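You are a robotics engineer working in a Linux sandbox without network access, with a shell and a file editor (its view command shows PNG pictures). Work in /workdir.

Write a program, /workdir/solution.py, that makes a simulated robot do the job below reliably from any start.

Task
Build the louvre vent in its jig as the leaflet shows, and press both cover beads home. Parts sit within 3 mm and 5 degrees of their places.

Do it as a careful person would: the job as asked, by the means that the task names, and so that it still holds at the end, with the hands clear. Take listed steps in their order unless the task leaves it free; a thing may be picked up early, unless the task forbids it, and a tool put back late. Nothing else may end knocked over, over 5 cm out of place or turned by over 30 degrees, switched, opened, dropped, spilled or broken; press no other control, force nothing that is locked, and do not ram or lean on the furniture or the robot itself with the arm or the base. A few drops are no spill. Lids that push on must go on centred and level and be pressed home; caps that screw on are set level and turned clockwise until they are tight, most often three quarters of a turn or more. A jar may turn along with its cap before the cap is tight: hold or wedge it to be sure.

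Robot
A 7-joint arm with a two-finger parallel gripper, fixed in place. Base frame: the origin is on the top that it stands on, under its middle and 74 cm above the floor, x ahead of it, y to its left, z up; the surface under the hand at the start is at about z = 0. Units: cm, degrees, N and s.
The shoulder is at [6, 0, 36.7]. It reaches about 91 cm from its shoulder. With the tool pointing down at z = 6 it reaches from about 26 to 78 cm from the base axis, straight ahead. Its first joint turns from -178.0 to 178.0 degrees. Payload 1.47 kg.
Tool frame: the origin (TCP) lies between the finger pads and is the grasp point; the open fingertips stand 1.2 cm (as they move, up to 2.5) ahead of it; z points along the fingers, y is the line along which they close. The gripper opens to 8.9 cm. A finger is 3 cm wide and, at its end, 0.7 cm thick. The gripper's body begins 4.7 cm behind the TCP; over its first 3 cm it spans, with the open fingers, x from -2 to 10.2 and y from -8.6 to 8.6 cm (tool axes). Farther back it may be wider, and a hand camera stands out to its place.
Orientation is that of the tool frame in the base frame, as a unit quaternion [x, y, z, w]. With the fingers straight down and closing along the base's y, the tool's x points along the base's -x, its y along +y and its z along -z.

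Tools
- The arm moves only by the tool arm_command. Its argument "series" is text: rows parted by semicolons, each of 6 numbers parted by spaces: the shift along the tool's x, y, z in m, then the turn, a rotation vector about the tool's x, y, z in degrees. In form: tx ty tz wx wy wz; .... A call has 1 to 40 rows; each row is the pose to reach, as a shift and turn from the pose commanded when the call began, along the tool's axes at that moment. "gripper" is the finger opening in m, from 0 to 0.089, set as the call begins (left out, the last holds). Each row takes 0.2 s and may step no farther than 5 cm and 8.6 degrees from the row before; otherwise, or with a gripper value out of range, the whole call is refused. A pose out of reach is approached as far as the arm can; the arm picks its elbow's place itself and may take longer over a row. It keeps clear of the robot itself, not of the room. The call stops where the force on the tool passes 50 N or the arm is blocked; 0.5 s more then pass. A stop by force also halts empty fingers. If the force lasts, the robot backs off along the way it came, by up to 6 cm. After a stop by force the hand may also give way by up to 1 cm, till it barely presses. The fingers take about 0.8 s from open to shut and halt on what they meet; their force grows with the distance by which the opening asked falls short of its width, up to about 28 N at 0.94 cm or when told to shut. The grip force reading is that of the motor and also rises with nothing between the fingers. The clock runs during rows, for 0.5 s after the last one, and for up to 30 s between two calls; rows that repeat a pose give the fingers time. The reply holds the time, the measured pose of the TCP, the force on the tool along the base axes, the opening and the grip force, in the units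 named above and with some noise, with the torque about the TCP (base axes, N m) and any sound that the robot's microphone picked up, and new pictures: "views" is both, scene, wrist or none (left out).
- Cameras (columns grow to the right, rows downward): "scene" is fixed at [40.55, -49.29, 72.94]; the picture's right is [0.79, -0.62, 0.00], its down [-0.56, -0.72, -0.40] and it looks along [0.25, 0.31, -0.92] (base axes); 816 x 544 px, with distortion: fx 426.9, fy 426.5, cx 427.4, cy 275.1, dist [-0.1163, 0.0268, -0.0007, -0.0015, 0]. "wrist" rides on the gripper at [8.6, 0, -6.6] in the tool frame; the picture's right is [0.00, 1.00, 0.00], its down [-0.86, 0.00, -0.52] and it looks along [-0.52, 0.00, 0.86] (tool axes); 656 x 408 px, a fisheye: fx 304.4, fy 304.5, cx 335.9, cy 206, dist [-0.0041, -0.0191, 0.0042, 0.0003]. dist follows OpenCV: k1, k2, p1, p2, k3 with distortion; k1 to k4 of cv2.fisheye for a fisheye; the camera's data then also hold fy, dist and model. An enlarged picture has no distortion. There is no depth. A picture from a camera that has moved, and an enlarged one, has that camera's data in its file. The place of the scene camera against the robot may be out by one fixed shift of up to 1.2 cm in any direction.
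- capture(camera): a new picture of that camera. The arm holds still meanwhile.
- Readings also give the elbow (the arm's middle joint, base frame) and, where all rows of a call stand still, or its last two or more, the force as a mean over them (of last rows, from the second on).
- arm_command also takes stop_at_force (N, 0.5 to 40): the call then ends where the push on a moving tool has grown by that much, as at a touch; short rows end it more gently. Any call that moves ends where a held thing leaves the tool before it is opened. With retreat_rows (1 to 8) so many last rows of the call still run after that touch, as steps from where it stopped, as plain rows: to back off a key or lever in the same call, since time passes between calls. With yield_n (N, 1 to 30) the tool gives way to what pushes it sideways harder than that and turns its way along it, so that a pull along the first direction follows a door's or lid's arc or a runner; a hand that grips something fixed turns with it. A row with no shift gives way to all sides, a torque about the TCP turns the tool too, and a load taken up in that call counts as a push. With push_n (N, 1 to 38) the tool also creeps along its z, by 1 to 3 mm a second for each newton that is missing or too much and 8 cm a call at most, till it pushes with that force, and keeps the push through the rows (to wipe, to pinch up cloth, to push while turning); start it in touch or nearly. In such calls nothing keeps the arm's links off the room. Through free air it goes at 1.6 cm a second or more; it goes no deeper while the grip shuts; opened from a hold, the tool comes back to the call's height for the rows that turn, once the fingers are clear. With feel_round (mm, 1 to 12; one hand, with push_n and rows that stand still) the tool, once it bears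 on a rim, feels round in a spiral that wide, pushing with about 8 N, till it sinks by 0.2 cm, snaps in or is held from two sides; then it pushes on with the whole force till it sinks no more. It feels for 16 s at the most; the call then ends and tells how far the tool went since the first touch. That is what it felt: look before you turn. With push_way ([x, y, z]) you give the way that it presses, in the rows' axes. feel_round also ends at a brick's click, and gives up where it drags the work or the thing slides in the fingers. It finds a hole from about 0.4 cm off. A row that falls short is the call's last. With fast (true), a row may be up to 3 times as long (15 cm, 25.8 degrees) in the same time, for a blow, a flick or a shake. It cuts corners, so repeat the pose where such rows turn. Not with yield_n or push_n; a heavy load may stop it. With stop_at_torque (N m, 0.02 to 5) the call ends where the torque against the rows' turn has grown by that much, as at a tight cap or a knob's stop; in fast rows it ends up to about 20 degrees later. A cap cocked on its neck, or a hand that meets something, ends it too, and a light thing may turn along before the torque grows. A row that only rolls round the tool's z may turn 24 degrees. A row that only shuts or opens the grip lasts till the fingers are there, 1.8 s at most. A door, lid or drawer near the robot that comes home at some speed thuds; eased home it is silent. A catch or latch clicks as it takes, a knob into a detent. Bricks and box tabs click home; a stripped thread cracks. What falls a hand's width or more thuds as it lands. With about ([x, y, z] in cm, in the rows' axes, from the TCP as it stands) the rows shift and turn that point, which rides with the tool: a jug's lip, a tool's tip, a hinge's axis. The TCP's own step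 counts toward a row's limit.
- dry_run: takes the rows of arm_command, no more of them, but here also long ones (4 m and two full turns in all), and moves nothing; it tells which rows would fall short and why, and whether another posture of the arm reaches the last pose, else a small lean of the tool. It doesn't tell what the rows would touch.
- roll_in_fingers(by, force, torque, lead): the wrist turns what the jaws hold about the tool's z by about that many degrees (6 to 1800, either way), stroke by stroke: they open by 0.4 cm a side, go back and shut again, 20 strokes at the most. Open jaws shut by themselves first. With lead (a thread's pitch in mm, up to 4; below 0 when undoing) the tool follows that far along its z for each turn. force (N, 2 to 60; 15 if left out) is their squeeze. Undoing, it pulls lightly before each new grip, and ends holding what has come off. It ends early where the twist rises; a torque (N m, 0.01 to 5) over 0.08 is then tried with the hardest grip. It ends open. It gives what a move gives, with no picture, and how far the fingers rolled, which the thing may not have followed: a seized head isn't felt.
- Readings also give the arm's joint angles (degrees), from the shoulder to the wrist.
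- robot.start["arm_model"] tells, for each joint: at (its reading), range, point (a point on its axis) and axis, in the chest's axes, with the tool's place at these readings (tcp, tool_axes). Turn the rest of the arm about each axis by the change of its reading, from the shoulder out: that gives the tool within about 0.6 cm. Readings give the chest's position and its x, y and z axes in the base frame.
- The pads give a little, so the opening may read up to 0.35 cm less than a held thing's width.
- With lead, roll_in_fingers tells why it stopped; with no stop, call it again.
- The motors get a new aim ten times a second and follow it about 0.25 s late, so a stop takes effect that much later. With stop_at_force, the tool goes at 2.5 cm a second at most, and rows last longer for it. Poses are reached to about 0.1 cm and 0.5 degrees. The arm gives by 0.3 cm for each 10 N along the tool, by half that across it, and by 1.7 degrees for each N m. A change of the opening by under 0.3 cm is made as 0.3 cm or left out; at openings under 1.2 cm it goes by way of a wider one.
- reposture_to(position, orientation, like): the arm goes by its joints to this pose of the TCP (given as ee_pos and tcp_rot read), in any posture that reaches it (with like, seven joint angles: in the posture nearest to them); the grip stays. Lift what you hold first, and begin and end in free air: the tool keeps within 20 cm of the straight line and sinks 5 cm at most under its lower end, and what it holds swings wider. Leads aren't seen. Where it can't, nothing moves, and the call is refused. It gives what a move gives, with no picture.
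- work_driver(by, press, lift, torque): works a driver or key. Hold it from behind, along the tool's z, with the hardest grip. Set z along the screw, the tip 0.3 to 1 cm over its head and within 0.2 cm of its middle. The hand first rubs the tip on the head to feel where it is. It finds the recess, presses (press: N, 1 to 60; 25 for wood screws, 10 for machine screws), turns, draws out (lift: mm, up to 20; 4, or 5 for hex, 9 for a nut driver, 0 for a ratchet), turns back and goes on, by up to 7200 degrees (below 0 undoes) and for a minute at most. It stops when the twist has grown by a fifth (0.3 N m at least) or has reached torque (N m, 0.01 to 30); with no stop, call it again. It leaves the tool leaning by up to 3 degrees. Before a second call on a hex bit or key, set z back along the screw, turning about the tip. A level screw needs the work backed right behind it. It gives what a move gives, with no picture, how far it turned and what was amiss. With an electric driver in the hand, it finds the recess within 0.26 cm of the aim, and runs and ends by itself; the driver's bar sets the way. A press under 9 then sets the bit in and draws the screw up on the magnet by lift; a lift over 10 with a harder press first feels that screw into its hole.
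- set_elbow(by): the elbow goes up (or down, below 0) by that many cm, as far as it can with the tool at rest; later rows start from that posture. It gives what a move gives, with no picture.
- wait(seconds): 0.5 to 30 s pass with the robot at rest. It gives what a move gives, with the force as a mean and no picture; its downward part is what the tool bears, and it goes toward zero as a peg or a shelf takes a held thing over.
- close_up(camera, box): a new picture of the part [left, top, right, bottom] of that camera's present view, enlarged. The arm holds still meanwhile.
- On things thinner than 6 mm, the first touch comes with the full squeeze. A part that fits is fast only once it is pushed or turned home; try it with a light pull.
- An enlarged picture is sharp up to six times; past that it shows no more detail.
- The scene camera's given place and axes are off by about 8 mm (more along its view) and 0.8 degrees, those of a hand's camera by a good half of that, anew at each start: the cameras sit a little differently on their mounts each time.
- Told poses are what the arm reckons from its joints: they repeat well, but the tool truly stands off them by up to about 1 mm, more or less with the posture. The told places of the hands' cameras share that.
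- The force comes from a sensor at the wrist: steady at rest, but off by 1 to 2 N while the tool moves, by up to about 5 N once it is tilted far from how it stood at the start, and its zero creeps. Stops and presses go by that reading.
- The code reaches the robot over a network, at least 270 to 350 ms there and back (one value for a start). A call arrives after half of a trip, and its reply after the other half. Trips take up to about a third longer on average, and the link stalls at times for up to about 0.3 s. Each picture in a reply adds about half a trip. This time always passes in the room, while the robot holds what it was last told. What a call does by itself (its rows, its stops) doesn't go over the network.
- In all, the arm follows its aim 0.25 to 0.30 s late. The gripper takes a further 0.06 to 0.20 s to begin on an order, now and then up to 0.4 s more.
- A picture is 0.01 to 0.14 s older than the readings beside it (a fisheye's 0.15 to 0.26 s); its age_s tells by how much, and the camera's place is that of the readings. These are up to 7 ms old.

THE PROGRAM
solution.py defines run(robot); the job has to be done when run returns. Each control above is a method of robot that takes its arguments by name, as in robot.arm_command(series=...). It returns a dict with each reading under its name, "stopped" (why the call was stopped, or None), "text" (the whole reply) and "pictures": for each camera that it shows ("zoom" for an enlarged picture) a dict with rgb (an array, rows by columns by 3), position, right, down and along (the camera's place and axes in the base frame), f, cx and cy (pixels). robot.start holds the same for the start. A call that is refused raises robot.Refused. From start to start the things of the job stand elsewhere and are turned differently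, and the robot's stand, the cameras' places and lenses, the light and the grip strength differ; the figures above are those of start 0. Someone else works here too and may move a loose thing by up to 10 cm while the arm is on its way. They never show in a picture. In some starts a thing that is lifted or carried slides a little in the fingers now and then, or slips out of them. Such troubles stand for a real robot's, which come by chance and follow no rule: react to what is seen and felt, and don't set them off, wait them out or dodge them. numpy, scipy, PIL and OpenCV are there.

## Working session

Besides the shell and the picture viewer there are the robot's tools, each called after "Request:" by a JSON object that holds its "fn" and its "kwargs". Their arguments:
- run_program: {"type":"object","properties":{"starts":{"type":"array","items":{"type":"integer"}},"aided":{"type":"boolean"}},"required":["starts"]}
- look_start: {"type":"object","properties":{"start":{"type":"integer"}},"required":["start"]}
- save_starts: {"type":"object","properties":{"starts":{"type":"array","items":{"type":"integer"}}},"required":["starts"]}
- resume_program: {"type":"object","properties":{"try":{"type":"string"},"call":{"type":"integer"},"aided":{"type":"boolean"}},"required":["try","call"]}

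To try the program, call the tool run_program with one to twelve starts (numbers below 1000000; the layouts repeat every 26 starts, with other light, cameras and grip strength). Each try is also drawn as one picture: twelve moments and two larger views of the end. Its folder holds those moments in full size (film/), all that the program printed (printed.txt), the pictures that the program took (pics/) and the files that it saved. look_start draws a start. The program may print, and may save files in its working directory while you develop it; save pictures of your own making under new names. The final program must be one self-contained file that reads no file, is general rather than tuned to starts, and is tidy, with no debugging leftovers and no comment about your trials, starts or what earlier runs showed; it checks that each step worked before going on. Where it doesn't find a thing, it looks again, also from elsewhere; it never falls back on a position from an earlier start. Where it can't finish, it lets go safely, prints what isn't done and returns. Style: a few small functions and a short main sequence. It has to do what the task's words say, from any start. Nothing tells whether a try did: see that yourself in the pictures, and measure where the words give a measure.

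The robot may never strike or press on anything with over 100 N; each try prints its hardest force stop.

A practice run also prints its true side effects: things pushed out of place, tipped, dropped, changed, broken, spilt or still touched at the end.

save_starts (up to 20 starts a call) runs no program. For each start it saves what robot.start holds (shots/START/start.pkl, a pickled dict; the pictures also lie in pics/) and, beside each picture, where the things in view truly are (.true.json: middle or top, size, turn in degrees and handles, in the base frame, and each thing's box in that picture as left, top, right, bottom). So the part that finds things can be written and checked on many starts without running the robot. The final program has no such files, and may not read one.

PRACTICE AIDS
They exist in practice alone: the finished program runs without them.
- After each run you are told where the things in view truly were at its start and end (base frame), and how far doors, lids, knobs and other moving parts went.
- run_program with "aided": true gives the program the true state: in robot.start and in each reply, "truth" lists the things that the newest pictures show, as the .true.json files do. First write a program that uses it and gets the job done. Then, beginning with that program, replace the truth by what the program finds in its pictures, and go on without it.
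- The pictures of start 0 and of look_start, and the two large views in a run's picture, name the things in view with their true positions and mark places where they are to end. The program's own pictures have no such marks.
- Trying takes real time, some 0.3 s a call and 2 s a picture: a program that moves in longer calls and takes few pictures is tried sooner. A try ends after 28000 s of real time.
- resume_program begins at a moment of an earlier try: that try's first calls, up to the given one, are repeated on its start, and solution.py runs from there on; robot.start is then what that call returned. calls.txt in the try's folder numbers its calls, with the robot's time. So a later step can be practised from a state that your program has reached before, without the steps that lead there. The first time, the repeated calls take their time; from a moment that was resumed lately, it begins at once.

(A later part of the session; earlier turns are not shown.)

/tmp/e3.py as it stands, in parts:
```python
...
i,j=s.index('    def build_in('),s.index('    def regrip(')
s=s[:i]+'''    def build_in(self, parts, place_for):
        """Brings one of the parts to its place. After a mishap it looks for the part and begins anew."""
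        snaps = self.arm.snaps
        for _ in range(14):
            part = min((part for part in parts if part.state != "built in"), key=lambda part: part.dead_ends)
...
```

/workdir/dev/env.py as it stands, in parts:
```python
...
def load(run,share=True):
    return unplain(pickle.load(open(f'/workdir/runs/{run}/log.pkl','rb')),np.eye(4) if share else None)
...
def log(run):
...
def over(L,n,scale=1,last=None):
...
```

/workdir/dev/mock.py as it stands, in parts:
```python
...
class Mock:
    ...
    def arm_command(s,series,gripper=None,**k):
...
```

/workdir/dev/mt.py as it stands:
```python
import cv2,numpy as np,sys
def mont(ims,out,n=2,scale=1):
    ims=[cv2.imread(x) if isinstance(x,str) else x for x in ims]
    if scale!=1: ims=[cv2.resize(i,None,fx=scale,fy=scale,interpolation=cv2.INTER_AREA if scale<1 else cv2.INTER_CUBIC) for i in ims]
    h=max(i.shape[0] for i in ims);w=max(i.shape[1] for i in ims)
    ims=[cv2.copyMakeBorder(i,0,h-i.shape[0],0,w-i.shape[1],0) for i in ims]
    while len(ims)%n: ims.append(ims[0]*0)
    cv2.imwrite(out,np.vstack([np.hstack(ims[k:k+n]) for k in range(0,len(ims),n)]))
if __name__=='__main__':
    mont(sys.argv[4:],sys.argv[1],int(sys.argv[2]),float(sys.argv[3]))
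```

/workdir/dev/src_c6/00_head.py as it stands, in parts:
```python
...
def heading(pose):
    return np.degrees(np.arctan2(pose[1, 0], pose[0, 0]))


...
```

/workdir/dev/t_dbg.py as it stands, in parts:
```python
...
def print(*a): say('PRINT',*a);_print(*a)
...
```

```bash
cd /workdir/runs && for s in 35 10; do echo "=== $s"; n=$(grep -n "not to be found" 020_start$s/log.txt | head -1 | cut -d: -f1); sed -n "$((n-75)),$((n))p" 020_start$s/log.txt | cut -c1-170; done
```

```text
=== 35
 touch c149 t315.0 left 0.04 [-0.    0.03  0.01  0.21 -0.24 -0.17] F[-0.4 -0.1 -1.5]
 touch c150 t318.4 left 0.14 [ 0.    0.05  0.14 -0.12  0.03 -0.01] F[0.4 0.6 4.3]
 grip c152 t322.3 2.90 -> 2.85
 release c153 t324.2 
  fit#57 group v[28] 0.70 d=[ 0.04  0.03  0.   -0.09  0.19  0.17]
  fit#58 side v[28] 0.90 d=[ 0.05  0.04  0.16 -0.01 -0.19 -0.14]
  fit#59 side v[28] 0.86 d=[ 0.11  0.04 -0.16 -0.    0.02 -0.15]
 deviation c155 t325.5 0.1577255948644023
== end call 156 t=327.8
 touch c158 t331.0 left 0.05 [ 0.    0.05 -0.01 -0.12  0.03 -0.01] F[-0.2 -0.3 -0.1]
 let_go c158 t331.0 
  fit#60 end v[29, 30] 0.99 d=[ 0.05 -0.02  0.09 -1.51  0.03  0.28]
  fit#61 end v[29, 30] 0.99 d=[ 0.03  0.02  0.04 -0.32 -0.21  0.05]
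  fit#62 end v[29, 30] 0.99 d=[ 0.05 -0.1   0.08  0.78  0.02  0.28]
  fit#63 end v[29, 30] 0.28 d=[-0.16 -0.14  0.18  0.2   0.27  0.17]
  fit#64 end v[29, 30] 0.34 d=[ 0.41  0.08 -0.1   0.57  0.02  0.26]
  fit#65 end v[29, 30] 0.39 d=[ 0.08 -0.01  0.11  3.54 -0.21  0.25]
 locate c167 t345.0 end [ 12.9  -20.19   2.08] yaw 51.0 roll 1 pitch 0.1
 grip c168 t349.5 3.20 -> 3.16
  fit#66 end v[31] 0.94 d=[-0.02  0.    0.01 -0.29  0.05  0.08]
 touch c173 t361.2 left 0.06 [ 0.05  0.03 -0.01  0.3   0.05  0.01] F[ 0.  -0.1 -0.3]
 grip c174 t363.3 0.00 -> 1.79
 pick c175 t365.7 grasp [  1.64  -0.    -0.11   0.   -15.     0.  ] to [34.91 -8.65  4.8 ] roll 0
  fit#67 end v[32, 33] 0.91 d=[ 0.02 -0.03 -0.03  0.01 -0.13  0.07]
  refit#fit#68 end v[32, 33] 0.94 d=[ 0.   -0.02 -0.04  0.06 -0.09  0.09]
 measure_held c184 t378.0 slid [ 0.02 -0.03 -0.03  0.01 -0.13  0.07]
  fit#69 group v[32, 33] 0.71 d=[ 0.05 -0.01  0.05 -0.09  0.23  0.15]
 sight c184 t378.0 seat [ 0.05 -0.01  0.05 -0.09  0.23  0.15]
 touch c186 t383.8 left 0.07 [-0.05 -0.05  0.01 -0.13 -0.07 -0.08] F[-0.4 -0.3 -0.7]
 touch c187 t388.2 left 0.03 [ 0.01 -0.    0.03 -0.13 -0.19 -0.08] F[-0.1 -0.2 -0.3]
 grip c189 t391.2 2.50 -> 2.54
 release c190 t393.0 
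  fit#70 group v[34] 0.74 d=[ 0.03 -0.    0.08  0.1   0.01  0.03]
  fit#71 end v[34] 0.96 d=[ 0.03  0.01  0.07 -0.01 -0.06 -0.01]
  fit#72 end v[34] 0.94 d=[ 0.1   0.01 -0.33 -0.   -0.03 -0.02]
 deviation c192 t394.4 0.07414305732942417
== end call 193 t=396.6
 touch c195 t399.8 left 0.05 [-0.01 -0.05  0.01 -0.13 -0.19 -0.08] F[-0.3 -0.1 -0.2]
 let_go c195 t399.8 
  fit#73 end v[35, 36] 0.97 d=[-0.    0.02  0.16 -3.47  0.04 -0.25]
  fit#74 end v[35, 36] 0.98 d=[-0.04  0.05 -0.05  0.39  0.12 -0.27]
  fit#75 end v[35, 36] 0.97 d=[-0.   -0.13  0.16  0.61  0.05 -0.25]
  fit#76 end v[35, 36] 0.32 d=[ 0.19 -0.12  0.25 -0.03 -0.14 -0.23]
  fit#77 end v[35, 36] 0.43 d=[ 0.25 -0.27 -0.38  3.81 -0.19 -0.03]
  fit#78 end v[35, 36] 0.39 d=[ 0.19 -0.07  0.1   0.75  0.25 -0.01]
 locate c202 t410.4 end [20.04  2.42  2.05] yaw 120.1 roll 1 pitch 0.2
 grip c203 t415.6 3.20 -> 3.2
  fit#79 end v[37] 0.95 d=[-0.07 -0.03 -0.01 -0.1   0.2   0.07]
 touch c209 t427.6 left 0.03 [ 0.   -0.02 -0.01  0.22  0.09  0.05] F[-0.3 -0.3 -0.1]
 grip c210 t429.4 0.00 -> 1.79
 pick c211 t431.9 grasp [ 3.5  -0.   -0.07  0.    0.    0.  ] to [34.9  13.75  4.8 ] roll 0
   STOP 213 reposture_to the held thing left the tool; the commanded pose is now the measured one [-0.5, 0.2, -0.3]
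   HEARD 213 thud
stopped: the held thing left the tool; the commanded po
PRINT Mishap with a part (end): the arm was stopped on its way (the held thing left the tool; the commanded pose is now the measured one).
 touch c215 t439.0 left 0.10 [-0.05 -0.08 -0.04  0.16  0.04 -0.1 ] F[-0.2 -0.2 -0.2]
 let_go c215 t439.0 
  fit#80 end v[38, 39] 0.60 d=[-0.   -0.17 -0.09  0.15 -0.   -0.02]
  fit#81 end v[38, 39] 0.08 d=[-0.32  0.03 -0.04  0.09  0.06 -0.12]
  fit#82 end v[38, 39] 0.22 d=[-0. -0. -0. -0.  0. -0.]
  fit#83 end v[38, 39] 0.00 d=[ 0.    0.   -0.    0.01 -0.   -0.  ]
  fit#84 end v[38, 39] 0.27 d=[ 0.    0.01  0.13  0.27 -0.02 -0.  ]
  fit#85 end v[38, 39] 0.25 d=[-0.   -0.06 -0.1  -0.16 -0.03  0.01]
  fit#86 end v[40, 41, 42, 43, 44, 45, 46, 47, 48] 0.59 d=[ 0.91 -0.39  0.05  0.33  0.03 -4.02]
  fit#87 bead v[40, 41, 42, 43, 44, 45, 46, 47, 48] 0.87 d=[-0.13 -0.09  0.36 -1.54  1.27  0.85]
  fit#88 bead v[40, 41, 42, 43, 44, 45, 46, 47, 48] 0.67 d=[-0.01 -0.15  0.21 -0.26  1.49 -0.15]
  fit#89 end v[49, 50] 0.00 d=[0. 0. 0. 0. 0. 0.]
  fit#90 end v[49, 50] 0.09 d=[ 0.02 -0.29  0.07 -0.33 -0.07 -0.01]
  fit#91 end v[49, 50] 0.00 d=[ 0.  0.  0.  0. -0. -0.]
  fit#92 end v[49, 50] 0.00 d=[ 0.  0. -0.  0.  0. -0.]
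  fit#93 end v[49, 50] 0.00 d=[ 0.  0.  0. -0.  0. -0.]
  fit#94 end v[49, 50] 0.00 d=[ 0.  0. -0.  0.  0.  0.]
  fit#95 end v[51, 52, 53, 54, 55, 56, 57, 58, 59] 0.40 d=[-0.01 -1.4  -0.04 -0.48  0.03 -3.91]
  fit#96 bead v[51, 52, 53, 54, 55, 56, 57, 58, 59] 0.85 d=[-0.13 -0.1   0.37 -1.61  1.28  0.88]
  fit#97 bead v[51, 52, 53, 54, 55, 56, 57, 58, 59] 0.83 d=[-0.02 -0.12  0.41 -0.4   0.52  0.06]
PRINT Mishap with a part (end): a end is not to be found.
=== 10
 touch c261 t546.6 left 0.06 [-0.04 -0.04  0.02  0.15  0.06  0.12] F[-0.9  0.   0.5]
 let_go c261 t546.6 
 grip c262 t550.3 2.00 -> 2.0
  fit#101 slat v[45] 0.94 d=[ 0.01  0.12  0.09  0.05 -0.09  0.04]
 touch c266 t560.6 left 0.04 [-0.04  0.01 -0.01  0.28  0.09 -0.06] F[-0.5  0.   0.8]
 grip c267 t562.5 0.00 -> 0.6
 pick c268 t564.9 grasp [ 1.  -0.  -0.9  0.  -0.  -0. ] to [29.99 -5.39  4.58] roll 40
  fit#102 slat v[46] 0.83 d=[ 0.05 -0.03  0.01  0.    0.04  0.  ]
  refit#fit#103 slat v[46] 0.83 d=[ 0.04 -0.02  0.15  0.   -0.45  0.01]
 measure_held c275 t576.2 slid [ 0.05 -0.03  0.01  0.    0.04  0.  ]
  fit#104 group v[46] 0.89 d=[ 0.04  0.05  0.   -0.07  0.12 -0.01]
 sight c275 t576.2 seat [ 0.04  0.05  0.   -0.07  0.12 -0.01]
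 touch c277 t581.3 left 0.06 [-0.02 -0.01 -0.05 -0.05 -0.19 -0.23] F[-1.   0.1  0.8]
 touch c278 t586.4 left 0.04 [ 0.03 -0.03  0.   -0.05 -0.12 -0.08] F[-0.7 -2.2  0.5]
 grip c280 t589.3 1.30 -> 1.23
 release c281 t591.2 
  fit#105 group v[47] 0.78 d=[ 0.14 -0.01  0.03  0.18  0.19  0.09]
  fit#106 slat v[47] 0.94 d=[ 0.01  0.    0.13 -0.01  0.01 -0.04]
  fit#107 slat v[47] 0.94 d=[-0.12  0.01 -0.04 -0.02  0.   -0.02]
 deviation c283 t592.5 0.13380820029448248
== slat call 284 t=594.9
 touch c286 t598.7 left 0.05 [-0.   -0.02 -0.05 -0.05 -0.12 -0.08] F[-0.7  0.2  0.8]
 let_go c286 t598.7 
 grip c287 t602.5 2.00 -> 2.0
  fit#108 slat v[48] 0.92 d=[ 0.03  0.09  0.12  0.05 -0.07  0.03]
 touch c291 t612.9 left 0.03 [-0.01  0.01  0.03 -0.18  0.19 -0.05] F[-0.6  0.1  1.1]
 grip c292 t614.7 0.00 -> 0.6
 pick c293 t617.2 grasp [ 1.  -0.  -0.9  0.   0.   0. ] to [29.99 -2.29  4.58] roll 40
  fit#109 slat v[49] 0.86 d=[-0.04  0.02 -0.01 -0.    0.05  0.03]
  refit#fit#110 slat v[49] 0.88 d=[-0.08  0.02 -0.12 -0.    0.19  0.02]
 measure_held c300 t626.1 slid [-0.04  0.02 -0.01 -0.    0.05  0.03]
  fit#111 group v[49] 0.92 d=[-0.01  0.02  0.08 -0.09 -0.05 -0.02]
 sight c300 t626.1 seat [-0.01  0.02  0.08 -0.09 -0.05 -0.02]
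 touch c302 t631.2 left 0.01 [ 0.   -0.   -0.01 -0.08 -0.2  -0.11] F[-0.9  0.2  0.9]
 touch c303 t636.2 left 0.04 [ 0.    0.03 -0.02 -0.22  0.01 -0.19] F[-0.9  0.   1.4]
 grip c305 t639.2 1.30 -> 1.27
 release c306 t641.1 
  fit#112 group v[50] 0.80 d=[-0.07 -0.01 -0.07  0.24 -0.06 -0.11]
  fit#113 slat v[50] 0.95 d=[ 0.   -0.    0.11  0.   -0.   -0.03]
  fit#114 slat v[50] 0.93 d=[ 0.1  -0.   -0.03 -0.01  0.01 -0.02]
 deviation c308 t642.4 0.11077002256797197
== slat call 309 t=644.7
 touch c311 t648.5 left 0.08 [ 0.02  0.04 -0.07 -0.22 -0.14 -0.26] F[-1.1  0.3  0.9]
 let_go c311 t648.5 
 grip c312 t652.2 2.00 -> 2.0
  fit#115 slat v[51] 0.91 d=[ 0.02  0.12  0.11  0.05 -0.06  0.05]
 touch c316 t660.4 left 0.05 [ 0.02  0.01 -0.04  0.16  0.18 -0.18] F[-1.  -0.1  1.1]
 grip c317 t662.3 0.00 -> 0.6
   STOP 318 arm_command stopped in row 8: the held thing left the tool; the commanded pose is now the measured one [-0.9, 0.0, 0.7]
PRINT Mishap with a part (slat): the hand was stopped (stopped in row 8: the held thing left the tool; the commanded pose is now the measured one).
 let_go c319 t665.9 
  fit#116 slat v[52, 53] 0.42 d=[-0.27 -0.2   0.05  0.4   0.14  0.01]
  fit#117 slat v[52, 53] 0.42 d=[ 0.06 -0.39  0.3   0.28 -0.86 -0.26]
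  fit#118 slat v[52, 53] 0.47 d=[-0.26 -0.41  0.41  0.27  0.19 -0.18]
  fit#119 slat v[52, 53] 0.46 d=[-0.2   0.28 -0.19 -0.16  0.53 -0.05]
  fit#120 slat v[52, 53] 0.35 d=[-0.25  0.34  0.1   1.64  0.17  0.05]
  fit#121 slat v[52, 53] 0.44 d=[-0.23  0.45  0.08 -0.32  0.44  0.18]
  fit#122 bead v[54, 55, 56, 57, 58, 59, 60, 61, 62] 0.95 d=[ 0.54  0.01  0.2  -1.57  0.09 -0.37]
  fit#123 bead v[54, 55, 56, 57, 58, 59, 60, 61, 62] 0.91 d=[-0.13  0.01  0.42 -0.38  2.04  0.56]
  fit#124 slat v[54, 55, 56, 57, 58, 59, 60, 61, 62] 0.28 d=[ 1.66  0.99 -0.22  0.69  0.33  2.62]
  fit#125 slat v[63, 64] 0.16 d=[ 0.57 -0.4  -0.22 -0.08  0.01  0.09]
  fit#126 slat v[63, 64] 0.11 d=[ 0.46 -0.32 -0.41 -0.4  -0.05 -0.  ]
  fit#127 slat v[63, 64] 0.21 d=[-0.19 -0.23  0.11 -0.22  0.05 -0.04]
  fit#128 slat v[63, 64] 0.17 d=[ 0.49 -0.21  0.41 -0.05 -0.02 -0.  ]
  fit#129 slat v[63, 64] 0.18 d=[ 0.43  0.37  0.17  0.9   0.05 -0.08]
  fit#130 slat v[63, 64] 0.20 d=[-0.07 -0.11  0.16  0.28  0.03  0.06]
  fit#131 bead v[65, 66, 67, 68, 69, 70, 71, 72, 73] 0.97 d=[-0.55 -0.11  0.18 -1.81  0.02 -0.44]
  fit#132 bead v[65, 66, 67, 68, 69, 70, 71, 72, 73] 0.93 d=[-0.16  0.02  0.42 -0.38  2.05  0.52]
  fit#133 slat v[65, 66, 67, 68, 69, 70, 71, 72, 73] 0.38 d=[-0.08 -1.25  0.13  1.31 -0.12  2.78]
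  fit#134 slat v[74, 75] 0.23 d=[ 0.25  0.03 -0.23  0.44 -0.01  0.02]
  fit#135 slat v[74, 75] 0.19 d=[-0.02  0.33 -0.01 -0.5  -0.1   0.18]
  fit#136 slat v[74, 75] 0.16 d=[ 0.03  0.39  0.11  0.12 -0.02  0.06]
  fit#137 slat v[74, 75] 0.28 d=[0.02 0.1  0.34 0.13 0.31 0.22]
  fit#138 slat v[74, 75] 0.30 d=[-0.58 -0.17  0.1  -0.73  0.08 -0.07]
  fit#139 slat v[74, 75] 0.25 d=[-0.57 -0.06 -0.1  -0.04  0.21 -0.15]
PRINT Mishap with a part (slat): a slat is not to be found.
```

```bash
cd /workdir/runs && sed -n '404,414p' 020_start29/calls.txt | cut -c1-330; echo; sed -n '414,419p;468,474p' 020_start15/calls.txt | cut -c1-330; sed -n 312,345p 020_start15/log.txt | cut -c1-200; ls 020_start15
```

```text
404 811.5 s arm_command
405 812.9 s arm_command
406 815.4 s reposture_to
407 817.7 s reposture_to
408 820.1 s reposture_to
409 821.4 s wait
410 824.6 s arm_command
411 825.6 s arm_command
412 827.2 s arm_command
413 828.5 s wait
414 829.8 s wait

414 848.3 s arm_command
415 849.6 s wait
416 851.3 s arm_command
417 852.8 s arm_command
418 854.1 s wait
419 856.6 s reposture_to
468 962.5 s wait
469 965.8 s arm_command
470 967.2 s arm_command
471 968.9 s arm_command
472 970.3 s wait
473 971.6 s wait
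474 973.9 s arm_command
PRINT Mishap with a part (bead): the hand was stopped (None).
 let_go c418 t854.1 
  fit#144 bead v[65, 66] 0.80 d=[-0.03  0.02  0.24  0.05 -0.16  0.03]
  fit#145 bead v[65, 66] 0.80 d=[ 0.14 -0.02 -0.13  0.2   0.08 -0.23]
  fit#146 bead v[65, 66] 0.80 d=[-0.03  0.03  0.24  0.01 -0.16  0.03]
  fit#147 bead v[65, 66] 0.68 d=[-0.16  0.06  0.12 -1.09  0.04  0.  ]
  fit#148 bead v[65, 66] 0.54 d=[-0.22 -0.07 -0.51 -1.45 -0.06 -0.08]
  fit#149 bead v[65, 66] 0.65 d=[-0.09 -0.1   0.08  0.71 -0.01  0.03]
 locate c426 t865.6 bead [22.92 -2.55  5.52] yaw -90.1 roll 0 pitch -0.1
 grip c427 t875.9 3.60 -> 3.57
   REFUSED 429 reposture_to it found no way there; nothing moved {'position': array([34.35, -7.68, 11.44]), 'like': array([-89.14,  14.62,  86.89, 160.61, 101.4 , -12.93, 132.33]), 'orientation': arra
  fit#150 bead v[67] 0.94 d=[ 0.06 -0.01 -0.13  0.02 -0.07 -0.01]
 touch c434 t894.1 left 0.02 [-0.01  0.02 -0.01 -0.06 -0.01  0.14] F[ 0.5 -0.6  0.2]
 grip c435 t896.0 0.00 -> 2.21
 pick c436 t898.0 grasp [-4.65 -0.   -1.71  0.    0.    0.  ] to [22.88 -2.45  6.1 ] roll 0
  fit#151 bead v[68] 0.89 d=[-0.01 -0.    0.01  0.    0.07 -0.04]
  refit#fit#152 bead v[68] 0.89 d=[ 0.04 -0.    0.01  0.01  0.17 -0.03]
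 measure_held c451 t928.0 slid [-0.01 -0.    0.01  0.    0.07 -0.04]
  fit#153 group v[68] 0.88 d=[ 0.12  0.03  0.04 -0.08 -0.01  0.04]
 sight c451 t928.0 seat [ 0.12  0.03  0.04 -0.08 -0.01  0.04]
 touch c453 t932.8 left 0.06 [ 0.06 -0.02  0.02 -0.    0.16  0.09] F[ 0.2 -0.9  0. ]
 touch c454 t934.0 left 0.08 [ 0.06 -0.02  0.05 -0.    0.16  0.09] F[-0.1 -0.9  0.3]
 grip c456 t937.1 2.91 -> 2.89
 release c457 t939.2 
  fit#154 group v[69] 0.97 d=[ 0.   -0.02  0.11  0.    0.02  0.04]
  fit#155 bead v[69] 0.94 d=[ 0.01  0.04 -0.03  0.   -0.   -0.  ]
  fit#156 bead v[69] 0.94 d=[ 0.08  0.04 -0.4   0.   -0.05  0.01]
  fit#157 bead v[69] 0.50 d=[ 0.   -0.01 -0.1   0.01  0.01  0.01]
 deviation c459 t940.6 -0.032560231987802446
 grip c460 t943.7 0.00 -> 0.0
   STOP 469 arm_command stopped in row 12: the force on the tool changed by as much as was asked; the commanded pose now lies on the row's line, as far along as the tool got [-0.3, -1.1, 4.8]
 touch c469 t965.8 left 0.46 [ 0.13  0.06  0.43 -0.08  0.03  0.01] F[-0.3 -1.1  4.8]
   STOP 470 arm_command stopped in row 3: the force on the tool passed its limit at 58 N (the readings are from after the stop); the commanded pose is now the measured one [-0.8, 0.7, 7.0]
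   HEARD 470 snap
calls.txt
film
film.png
log.pkl
log.txt
pics
printed.txt
solution.py
```

```bash
cd /workdir && cat > dev/v1.py <<'E'
from env import *
L=log(sys.argv[1]);ns=list(map(int,sys.argv[2:]))
ims=[]
for n in ns:
    im=over(L,n,1,1);s=640/im.shape[1];ims.append(cv2.resize(im,None,fx=s,fy=s,interpolation=cv2.INTER_AREA))
h=max(i.shape[0] for i in ims);ims=[np.pad(i,((0,h-i.shape[0]),(0,640-i.shape[1]),(0,0))) for i in ims]
if len(ims)%2: ims.append(0*ims[0])
cv2.imwrite('/workdir/pics/m.png',np.vstack([np.hstack(ims[k:k+2]) for k in range(0,len(ims),2)]))
E
cd dev && python3 v1.py 020_start10 52 53 63 64
```

```text
(no output)
```

View /workdir/pics/m.png

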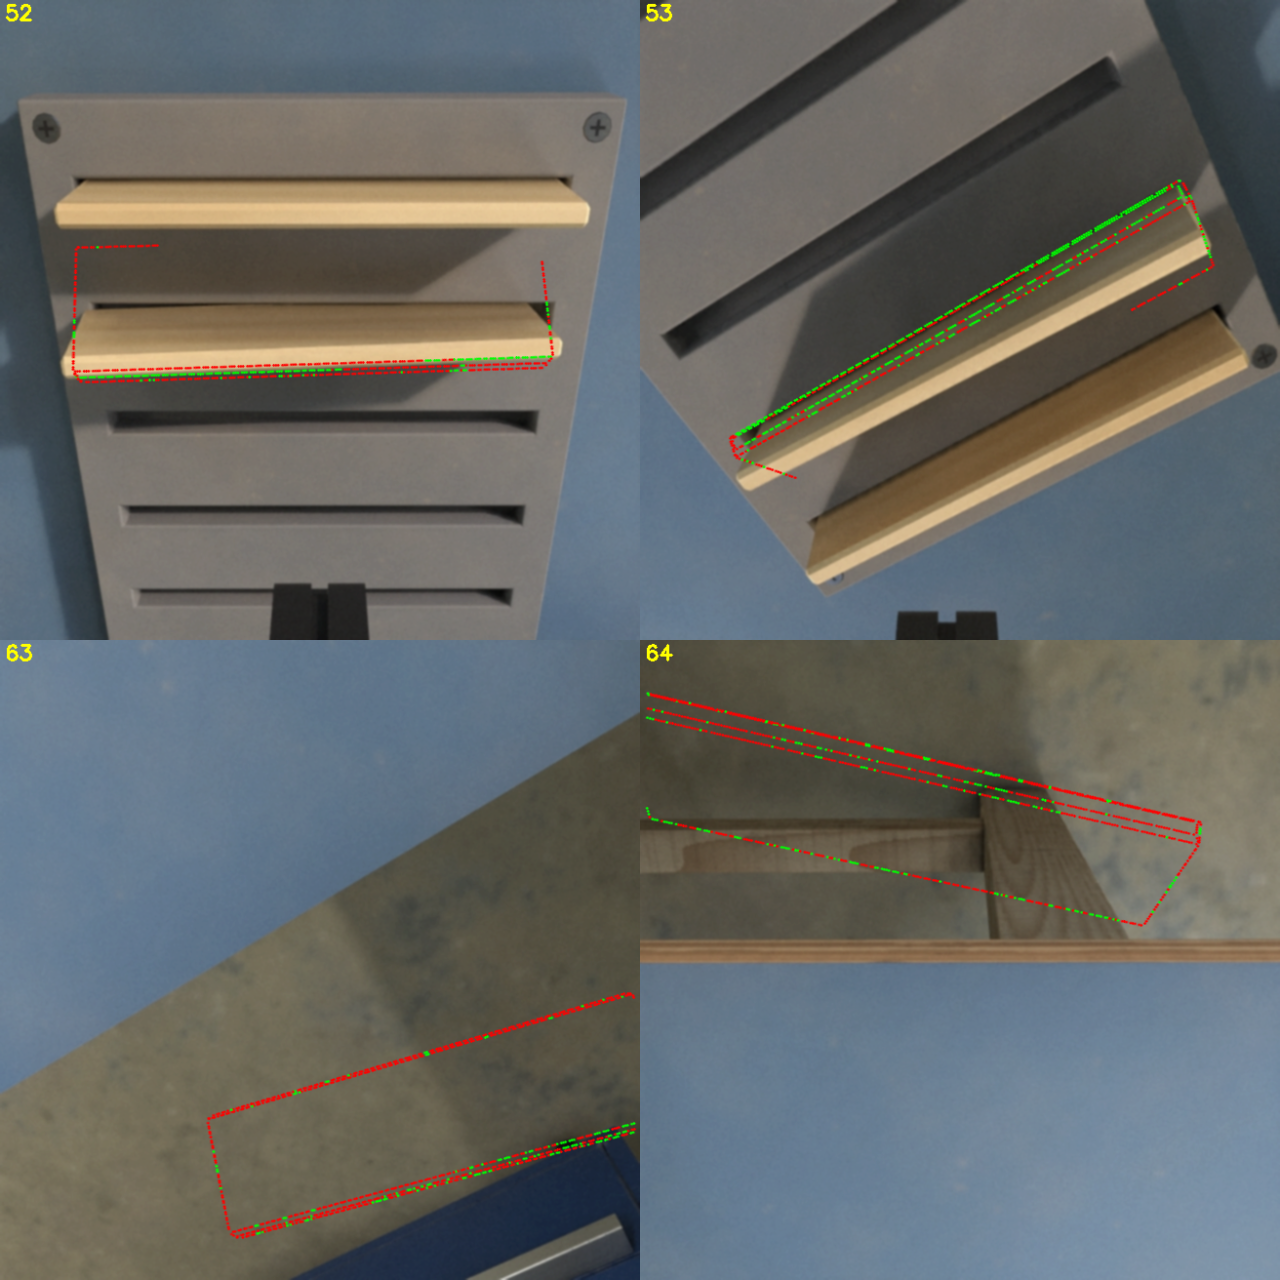

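```bash
cd /workdir && cat > solution.py <<'E'
def run(robot):
    print(robot.start['text'])
    s="; ".join(f"0 0 {-0.02*k} 0 0 0" for k in (1,2,3,4,4))
    print('DRY',robot.dry_run(series=s))
    r=robot.arm_command(series=s);print(r['text']);print({k:v for k,v in r.items() if k not in('text','pictures')})
    r=robot.arm_command(series="0 0 0 0 0 0; 0 0 0 0 0 0");print(r['text'])
    r=robot.arm_command(series="0 0 -0.01 0 0 0; 0 0 -0.02 0 0 0");print(r['text'])
    r=robot.arm_command(series="0.01 0 0 0 0 0; 0.02 0 0 0 0 0");print(r['text'])
    print('DRY',robot.dry_run(series="0 0 -0.02 0 0 0; 0 0 -0.04 0 0 0")['text'])
E
```

```text
(no output)
```

Request:
{"fn": "resume_program", "kwargs": {"try": "020_start15", "call": 416}}

```text
start 15: the program ran to its end; ended at 853 s after 6 calls; force stops 0; side effects: none; picture: runs/021_start15/film.png
truly, at the start (base frame, cm): louvre slat middle [35.0, -24.3, 2.5], turned -90.0 degrees; louvre slat middle [35.0, -27.8, 2.5], turned -90.0 degrees; louvre slat middle [35.0, -31.3, 2.5], turned -90.0 degrees; louvre slat middle [35.0, -34.8, 2.5], turned -90.0 degrees; louvre slat middle [35.0, -38.3, 2.5], turned -90.0 degrees; louvre slat middle [35.0, -41.8, 2.5], turned -90.0 degrees; louvre side middle [21.1, 14.4, 2.0], turned 21.0 degrees; louvre end middle [18.8, -23.2, 2.0], turned -133.0 degrees; louvre side middle [27.3, 27.3, 2.0], turned 0.0 degrees; louvre end middle [32.6, -53.6, 2.0], turned 70.0 degrees; cover bead middle [35.0, 31.3, 1.2], turned 0.0 degrees; cover bead middle [28.8, 43.8, 0.9], turned 10.0 degrees; leaflet middle [52.9, 3.1, 13.3], turned -90.0 degrees
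truly, at the end (base frame, cm): louvre slat middle [29.9, -10.3, 3.0], turned 90.0 degrees; louvre slat middle [30.0, -7.2, 3.0], turned -90.0 degrees; louvre slat middle [30.0, -4.1, 3.0], turned -90.0 degrees; louvre slat middle [29.9, -1.0, 3.0], turned 90.0 degrees; louvre slat middle [30.0, 2.1, 3.0], turned 90.0 degrees; louvre slat middle [29.9, 5.2, 3.0], turned 90.0 degrees; louvre side middle [22.9, -2.5, 2.8], turned -90.0 degrees; louvre end middle [30.0, 8.7, 2.8], turned -90.0 degrees; louvre side middle [37.1, -2.5, 2.8], turned -90.0 degrees; louvre end middle [30.0, -13.8, 2.8], turned 90.0 degrees; cover bead middle [35.0, 31.3, 1.2], turned 0.0 degrees; cover bead middle [22.9, -2.7, 5.7], turned -90.0 degrees; leaflet middle [52.9, 3.1, 13.3], turned -90.0 degrees
 of reach, approached as far as the arm can: row 2 (row 2: the arm would meet the robot's body; short by 0.4 cm and 0.0 degrees)
joints allow a turn about the tool's z of: [70.0, 0.0]
chest position: [0.0, 0.01, 36.68]
chest axes: [[1.0, 0.0, 0.0], [0.0, 1.0, 0.0], [0.0, 0.0, 1.0]]
{'stopped': None, 'time_s': 848.5, 'ee_pos': [22.87, 2.2, 11.51], 'tcp_rot': [0.708, 0.707, -0.001, 0.003], 'ft_force': [0.1, -0.8, 0.6], 'wrist_torque': [0.13, 0.01, 0.0], 'gripper_width': 2.89, 'gripper_force': 0.0, 'joint angles': [-65.3, 3.8, 78.1, 159.8, 168.1, -19.7, 114.1], 'elbow': [11.91, -0.63, 65.91], 'out of reach, approached as far as the arm can': "row 2 (row 2: the arm would meet the robot's body; short by 0.4 cm and 0.0 degrees)", "joints allow a turn about the tool's z of": [70.0, 0.0], 'chest position': [0.0, 0.01, 36.68], 'chest axes': [[1.0, 0.0, 0.0], [0.0, 1.0, 0.0], [0.0, 0.0, 1.0]]}
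time_s: 849.7
ee_pos: [22.87, 2.19, 11.52]
tcp_rot: [0.708, 0.707, -0.001, 0.001]
ft_force: [0.0, -0.5, 0.4]
mean force: [0.05, -0.68, 0.51]
wrist_torque: [0.09, 0.0, 0.0]
gripper_width: 2.89
gripper_force: 0.1
joint angles: [-65.3, 4.0, 77.9, 159.7, 167.9, -19.8, 114.1]
elbow: [12.02, -0.7, 65.91]
joints allow a turn about the tool's z of: [70.0, 0.0]
chest position: [0.0, 0.01, 36.68]
chest axes: [[1.0, 0.0, 0.0], [0.0, 1.0, 0.0], [0.0, 0.0, 1.0]]
time_s: 850.7
ee_pos: [22.87, 2.18, 11.52]
tcp_rot: [0.708, 0.707, -0.001, 0.001]
ft_force: [0.0, -0.3, 0.6]
wrist_torque: [0.06, 0.01, 0.0]
gripper_width: 2.89
gripper_force: 0.1
joint angles: [-65.3, 4.0, 77.9, 159.7, 167.9, -19.8, 114.1]
elbow: [12.02, -0.7, 65.91]
joints allow a turn about the tool's z of: [70.0, 0.0]
chest position: [0.0, 0.01, 36.68]
chest axes: [[1.0, 0.0, 0.0], [0.0, 1.0, 0.0], [0.0, 0.0, 1.0]]
stops so far: 1
stopped in row 1: the arm was blocked (arm near the robot's body); the commanded pose is now the measured one
time_s: 852.0
ee_pos: [22.88, 4.23, 11.54]
tcp_rot: [0.708, 0.707, -0.001, 0.002]
ft_force: [0.3, -0.7, 0.2]
wrist_torque: [0.13, 0.04, 0.0]
gripper_width: 2.89
gripper_force: 0.1
joint angles: [-55.1, 5.0, 75.4, 159.2, 165.3, -20.2, 124.2]
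elbow: [12.41, -0.32, 65.8]
joints allow a turn about the tool's z of: [60.0, -30.0]
chest position: [0.0, 0.01, 36.68]
chest axes: [[1.0, 0.0, 0.0], [0.0, 1.0, 0.0], [0.0, 0.0, 1.0]]
stops so far: 1
DRY would fall short: row 1, 2 (row 1: the arm would meet the robot's body; short by 1.4 cm and 0.0 degrees; another posture of the arm reaches the last pose)
```

```bash
cd /workdir && diff -r src dev/src_c6 && echo same; cat runs/021_start15/printed.txt | head -30 | cut -c1-300; grep -h REFUSED runs/020_*/log.txt | cut -c1-200 | head -30; python3 - <<'E'
import pickle,numpy as np
s=pickle.load(open('/workdir/shots/15/start.pkl','rb'))
print(s['arm_model'])
E
```

```text
same
time_s: 846.8
ee_pos: [22.89, 2.15, 7.93]
tcp_rot: [0.708, 0.707, -0.001, 0.002]
ft_force: [0.2, -0.8, 0.2]
mean force: [0.48, -0.71, 0.5]
wrist_torque: [0.13, 0.04, 0.01]
gripper_width: 2.89
gripper_force: 0.1
joint angles: [-25.6, 11.0, 49.0, 163.5, 137.2, -12.5, 155.1]
elbow: [15.78, -0.31, 64.82]
joints allow a turn about the tool's z of: [70.0, -20.0]
chest position: [0.0, 0.01, 36.68]
chest axes: [[1.0, 0.0, 0.0], [0.0, 1.0, 0.0], [0.0, 0.0, 1.0]]
DRY {'stopped': None, 'text': "would fall short: row 2, 3, 4, 5 (row 2: the arm would meet the robot's body; short by 0.4 cm and 0.0 degrees; another posture of the arm reaches the last pose)", 'would fall short': "row 2, 3, 4, 5 (row 2: the arm would meet the robot's body; short by 0.4 cm and 0.0 d
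time_s: 848.5
ee_pos: [22.87, 2.2, 11.51]
tcp_rot: [0.708, 0.707, -0.001, 0.003]
ft_force: [0.1, -0.8, 0.6]
wrist_torque: [0.13, 0.01, 0.0]
gripper_width: 2.89
gripper_force: 0.0
joint angles: [-65.3, 3.8, 78.1, 159.8, 168.1, -19.7, 114.1]
elbow: [11.91, -0.63, 65.91]
out of reach, approached as far as the arm can: row 2 (row 2: the arm would meet the robot's body; short by 0.4 cm and 0.0 degrees)
joints allow a turn about the tool's z of: [70.0, 0.0]
chest position: [0.0, 0.01, 36.68]
chest axes: [[1.0, 0.0, 0.0], [0.0, 1.0, 0.0], [0.0, 0.0, 1.0]]
{'stopped': None, 'time_s': 848.5, 'ee_pos': [22.87, 2.2, 11.51], 'tcp_rot': [0.708, 0.707, -0.001, 0.003], 'ft_force': [0.1, -0.8, 0.6], 'wrist_torque': [0.13, 0.01, 0.0], 'gripper_width': 2.89, 'gripper_force': 0.0, 'joint angles': [-65.3, 3.8, 78.1, 159.8, 168.1, -19.7, 114.1], 'elbow': [11.91, -
time_s: 849.7
ee_pos: [22.87, 2.19, 11.52]
   REFUSED 105 reposture_to it found no way there; nothing moved {'position': array([31.13, 46.48, 32.2 ]), 'like': array([  96.22,   -3.34,  -31.22,  150.  ,   12.51,  -19.3 , -165.  ]), 'orientation
   REFUSED 404 reposture_to it found no way there; nothing moved {'position': array([28.15,  8.11, 14.26]), 'like': array([-15.98,  16.81,  63.26, 149.7 , 133.08, -39.98,  52.44]), 'orientation': arra
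   REFUSED 429 reposture_to it found no way there; nothing moved {'position': array([34.35, -7.68, 11.44]), 'like': array([-89.14,  14.62,  86.89, 160.61, 101.4 , -12.93, 132.33]), 'orientation': arra
   REFUSED 65 reposture_to it found no way there; nothing moved {'position': array([ 4.03, 52.97, 28.24]), 'like': array([ 83.98,  10.76, -12.26, 135.83, -74.43, -31.33, -47.15]), 'orientation': array
   REFUSED 102 reposture_to it found no way there; nothing moved {'position': array([18.46, 35.29, 31.81]), 'like': array([  70.27,  -20.01,  -26.49,  150.  , -122.87,  -27.01,   11.38]), 'orientation
   REFUSED 103 reposture_to it found no way there; nothing moved {'position': array([21.69, 16.99, 16.07]), 'like': array([  60.4 ,    5.08,  -34.1 ,  147.72, -153.16,  -35.36,   48.27]), 'orientation
   REFUSED 380 reposture_to it found no way there; nothing moved {'position': array([-0.41, 44.46, 33.55]), 'like': array([104.54, -13.31, -28.34, 148.02, -93.25, -20.99,  25.34]), 'orientation': arra
   REFUSED 381 reposture_to it found no way there; nothing moved {'position': array([12.84, 17.98, 17.87]), 'like': array([ 107.69,    6.41,  -63.36,  148.83, -154.29,  -44.68, -110.32]), 'orientation
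   REFUSED 128 reposture_to it found no way there; nothing moved {'position': array([11.8 , 37.27, 16.53]), 'like': array([  75.77,    4.58,  -14.95,  150.  , -104.98,  -15.63,  -52.1 ]), 'orientation
   REFUSED 453 reposture_to it found no way there; nothing moved {'position': array([21.09, 17.99, 12.57]), 'like': array([  8.87,  19.72,  59.09, 146.76, 139.54, -35.65, 165.  ]), 'orientation': arra
{'at': [95.49, -41.64, -64.71, 124.68, -37.77, 78.91, -133.72], 'range': [[-175.0, 175.0], [-116.0, 118.0], [-175.0, 175.0], [-3.0, 181.0], [-175.0, 175.0], [-95.0, 178.0], [-175.0, 175.0]], 'point': [[6.0, 0.0, 0.0], [6.0, 0.0, 0.0], [7.86, -19.38, 21.9], [12.43, -17.26, 23.39], [39.92, 4.59, 22.84], [39.92, 4.59, 22.84], [45.18, 10.08, 13.14]], 'axis': [[0.0, 0.0, 1.0], [-0.9954, -0.0957, 0.0], [0.0636, -0.6614, 0.7473], [-0.4899, 0.6317, 0.6008], [0.6788, 0.7088, -0.1917], [-0.7223, 0.6916, -0.0005], [0.0008, 0.0001, -1.0]], 'slides': [False, False, False, False, False, False, False], 'tcp': [45.19, 10.08, -1.84], 'tool_axes': [[-1.0, 0.0007, -0.0008], [0.0007, 1.0, 0.0001], [0.0008, 0.0001, -1.0]]}
```

```bash
cd /workdir/dev && python3 v1.py 020_start35 37 38 39 44 && python3 - <<'E'
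from env import *
L=log('020_start35')
for n in (37,38,39): print(n,L['views'][n].tcp[:3,3])
for k in (79,80,86): print(k,L['fits'][k]['pose'][:3,3],L['fits'][k]['guess'][:3,3],heading(L['fits'][k]['pose']))
E
```

```text
37 [21.91 -0.6  12.09]
38 [27.52  3.33 26.97]
39 [30.4   8.37 17.96]
79 [20.12  2.37  4.03] [20.06  2.42  4.05] 120.20321381124297
80 [27.41 12.93  2.33] [27.56 12.9   2.46] -88.2966883070939
86 [-47.75  64.65   8.85] [-47.   64.    8.8] 157.97758154638467
```

View /workdir/pics/m.png

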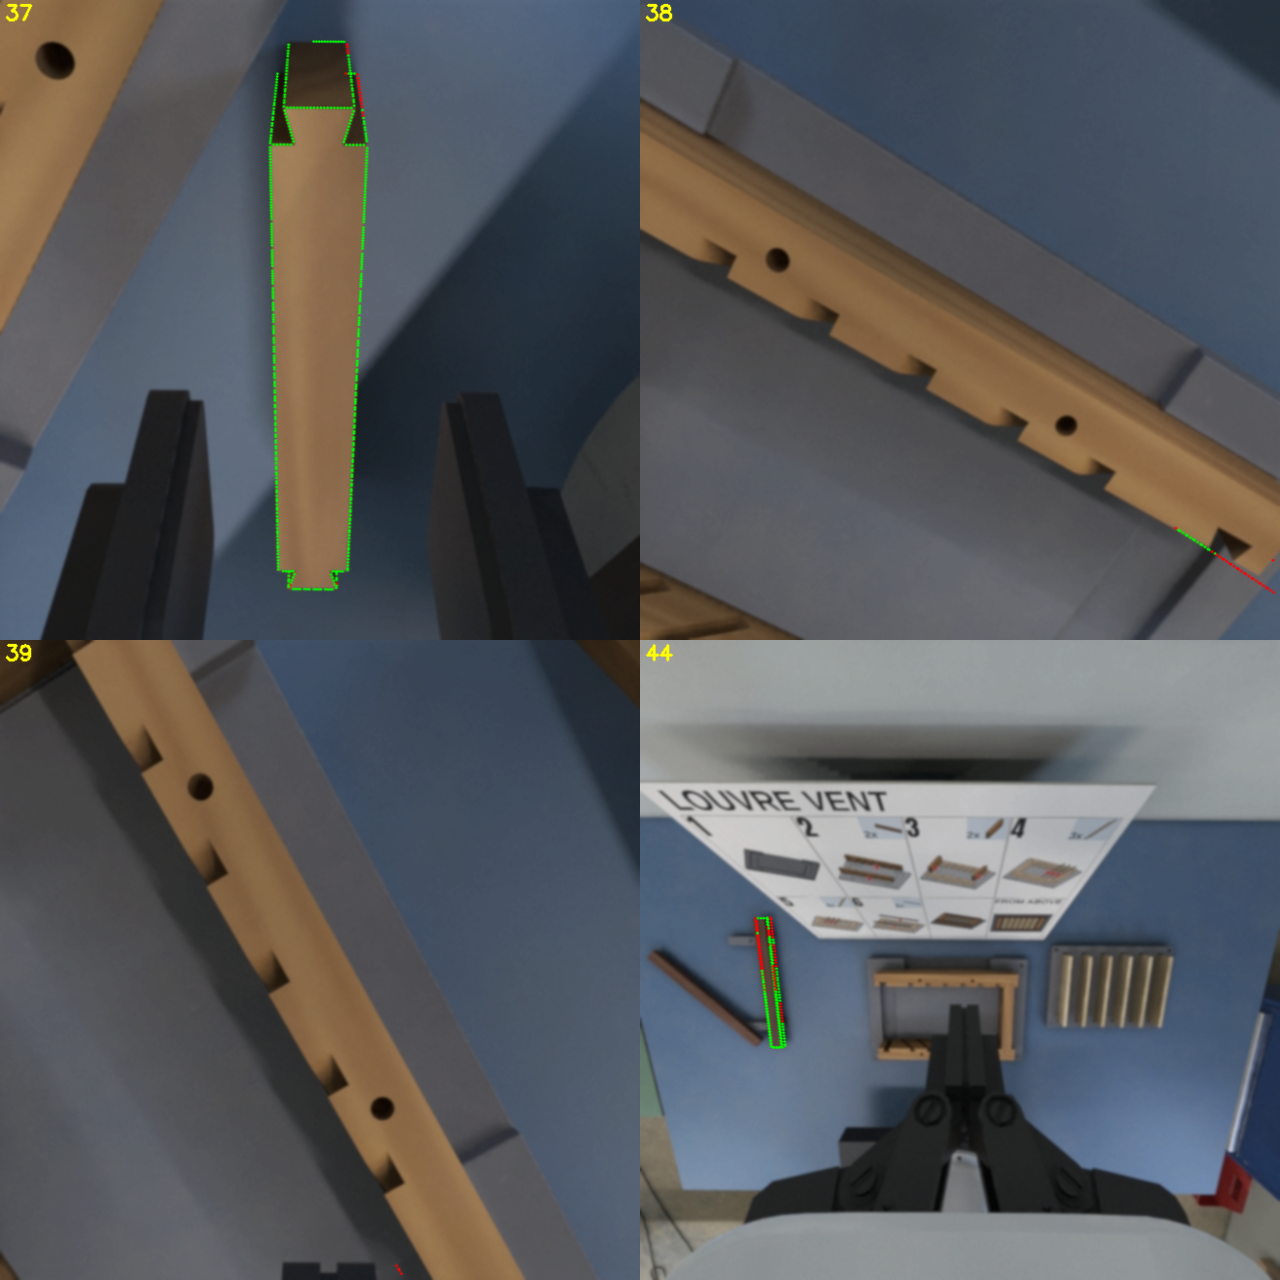

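```bash
cd /workdir
cat dev/ed.py; cat dev/b4.py | head -40; for r in runs/01[4-9]*/log.txt runs/020*/log.txt; do echo $r $(grep -c "^ locate" $r) $(grep -c "not to be found" $r); done
```

```text
def sub(f,a,b):
    f='/workdir/src/'+f;s=open(f).read();assert s.count(a)==1,(f,s.count(a),a);open(f,'w').write(s.replace(a,b))
from env import *
# re-run recognise on logged two-view looks
for run in sys.argv[1:]:
    L=log(run);V=L['views'];bench=bench_tint(V[:9]);seen=set()
    for k,f in enumerate(L['fits']):
        if len(f['views'])==2 and f['views'][1]==f['views'][0]+1 and f['shape'] in PLAIN and tuple(f['views']) not in seen and norm(f['V'][0].told-f['V'][1].told)>1:
            seen.add(tuple(f['views']));t0=time.time();part=Part(PLAIN[f['shape']],f['guess'])
            known=[]
            if f['shape']=='side':
                for m,h in f['boxes']:
                    if abs(h[0]-12.7)<.01: known.append(skin([(m,h+[0,.3,0])],30))
            fields=[likeness(v,bench,part.shape.tint,known) for v in f['V']]
            sh,p,s=recognise(f['V'],fields,part,f['boxes'])
            print(run,k,f['views'],f['shape'],f"{s:.2f} roll {np.degrees(np.arctan2(p[2,1],p[2,2])):.0f} yaw {heading(p):.1f}",apply(p,sh.corners).mean(0),f'{time.time()-t0:.1f}s',flush=True)
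runs/017_start5/log.txt 7 0
runs/017_start6/log.txt 10 2
runs/018_start26/log.txt 9 0
runs/018_start29/log.txt 8 0
runs/018_start30/log.txt 9 0
runs/018_start35/log.txt 11 0
runs/018_start39/log.txt 0 0
runs/018_start40/log.txt 16 0
runs/018_start42/log.txt 10 0
runs/018_start47/log.txt 12 0
runs/018_start49/log.txt 16 1
runs/019_start12/log.txt 16 11
runs/019_start19/log.txt 13 2
runs/019_start24/log.txt 9 11
runs/019_start5/log.txt 17 0
runs/020_start10/log.txt 5 13
runs/020_start15/log.txt 9 0
runs/020_start29/log.txt 8 0
runs/020_start30/log.txt 11 0
runs/020_start35/log.txt 5 13
runs/020_start39/log.txt 10 0
runs/020_start40/log.txt 11 0
runs/020_start47/log.txt 8 0
runs/020_start51/log.txt 14 0
runs/020_start7/log.txt 10 0
```

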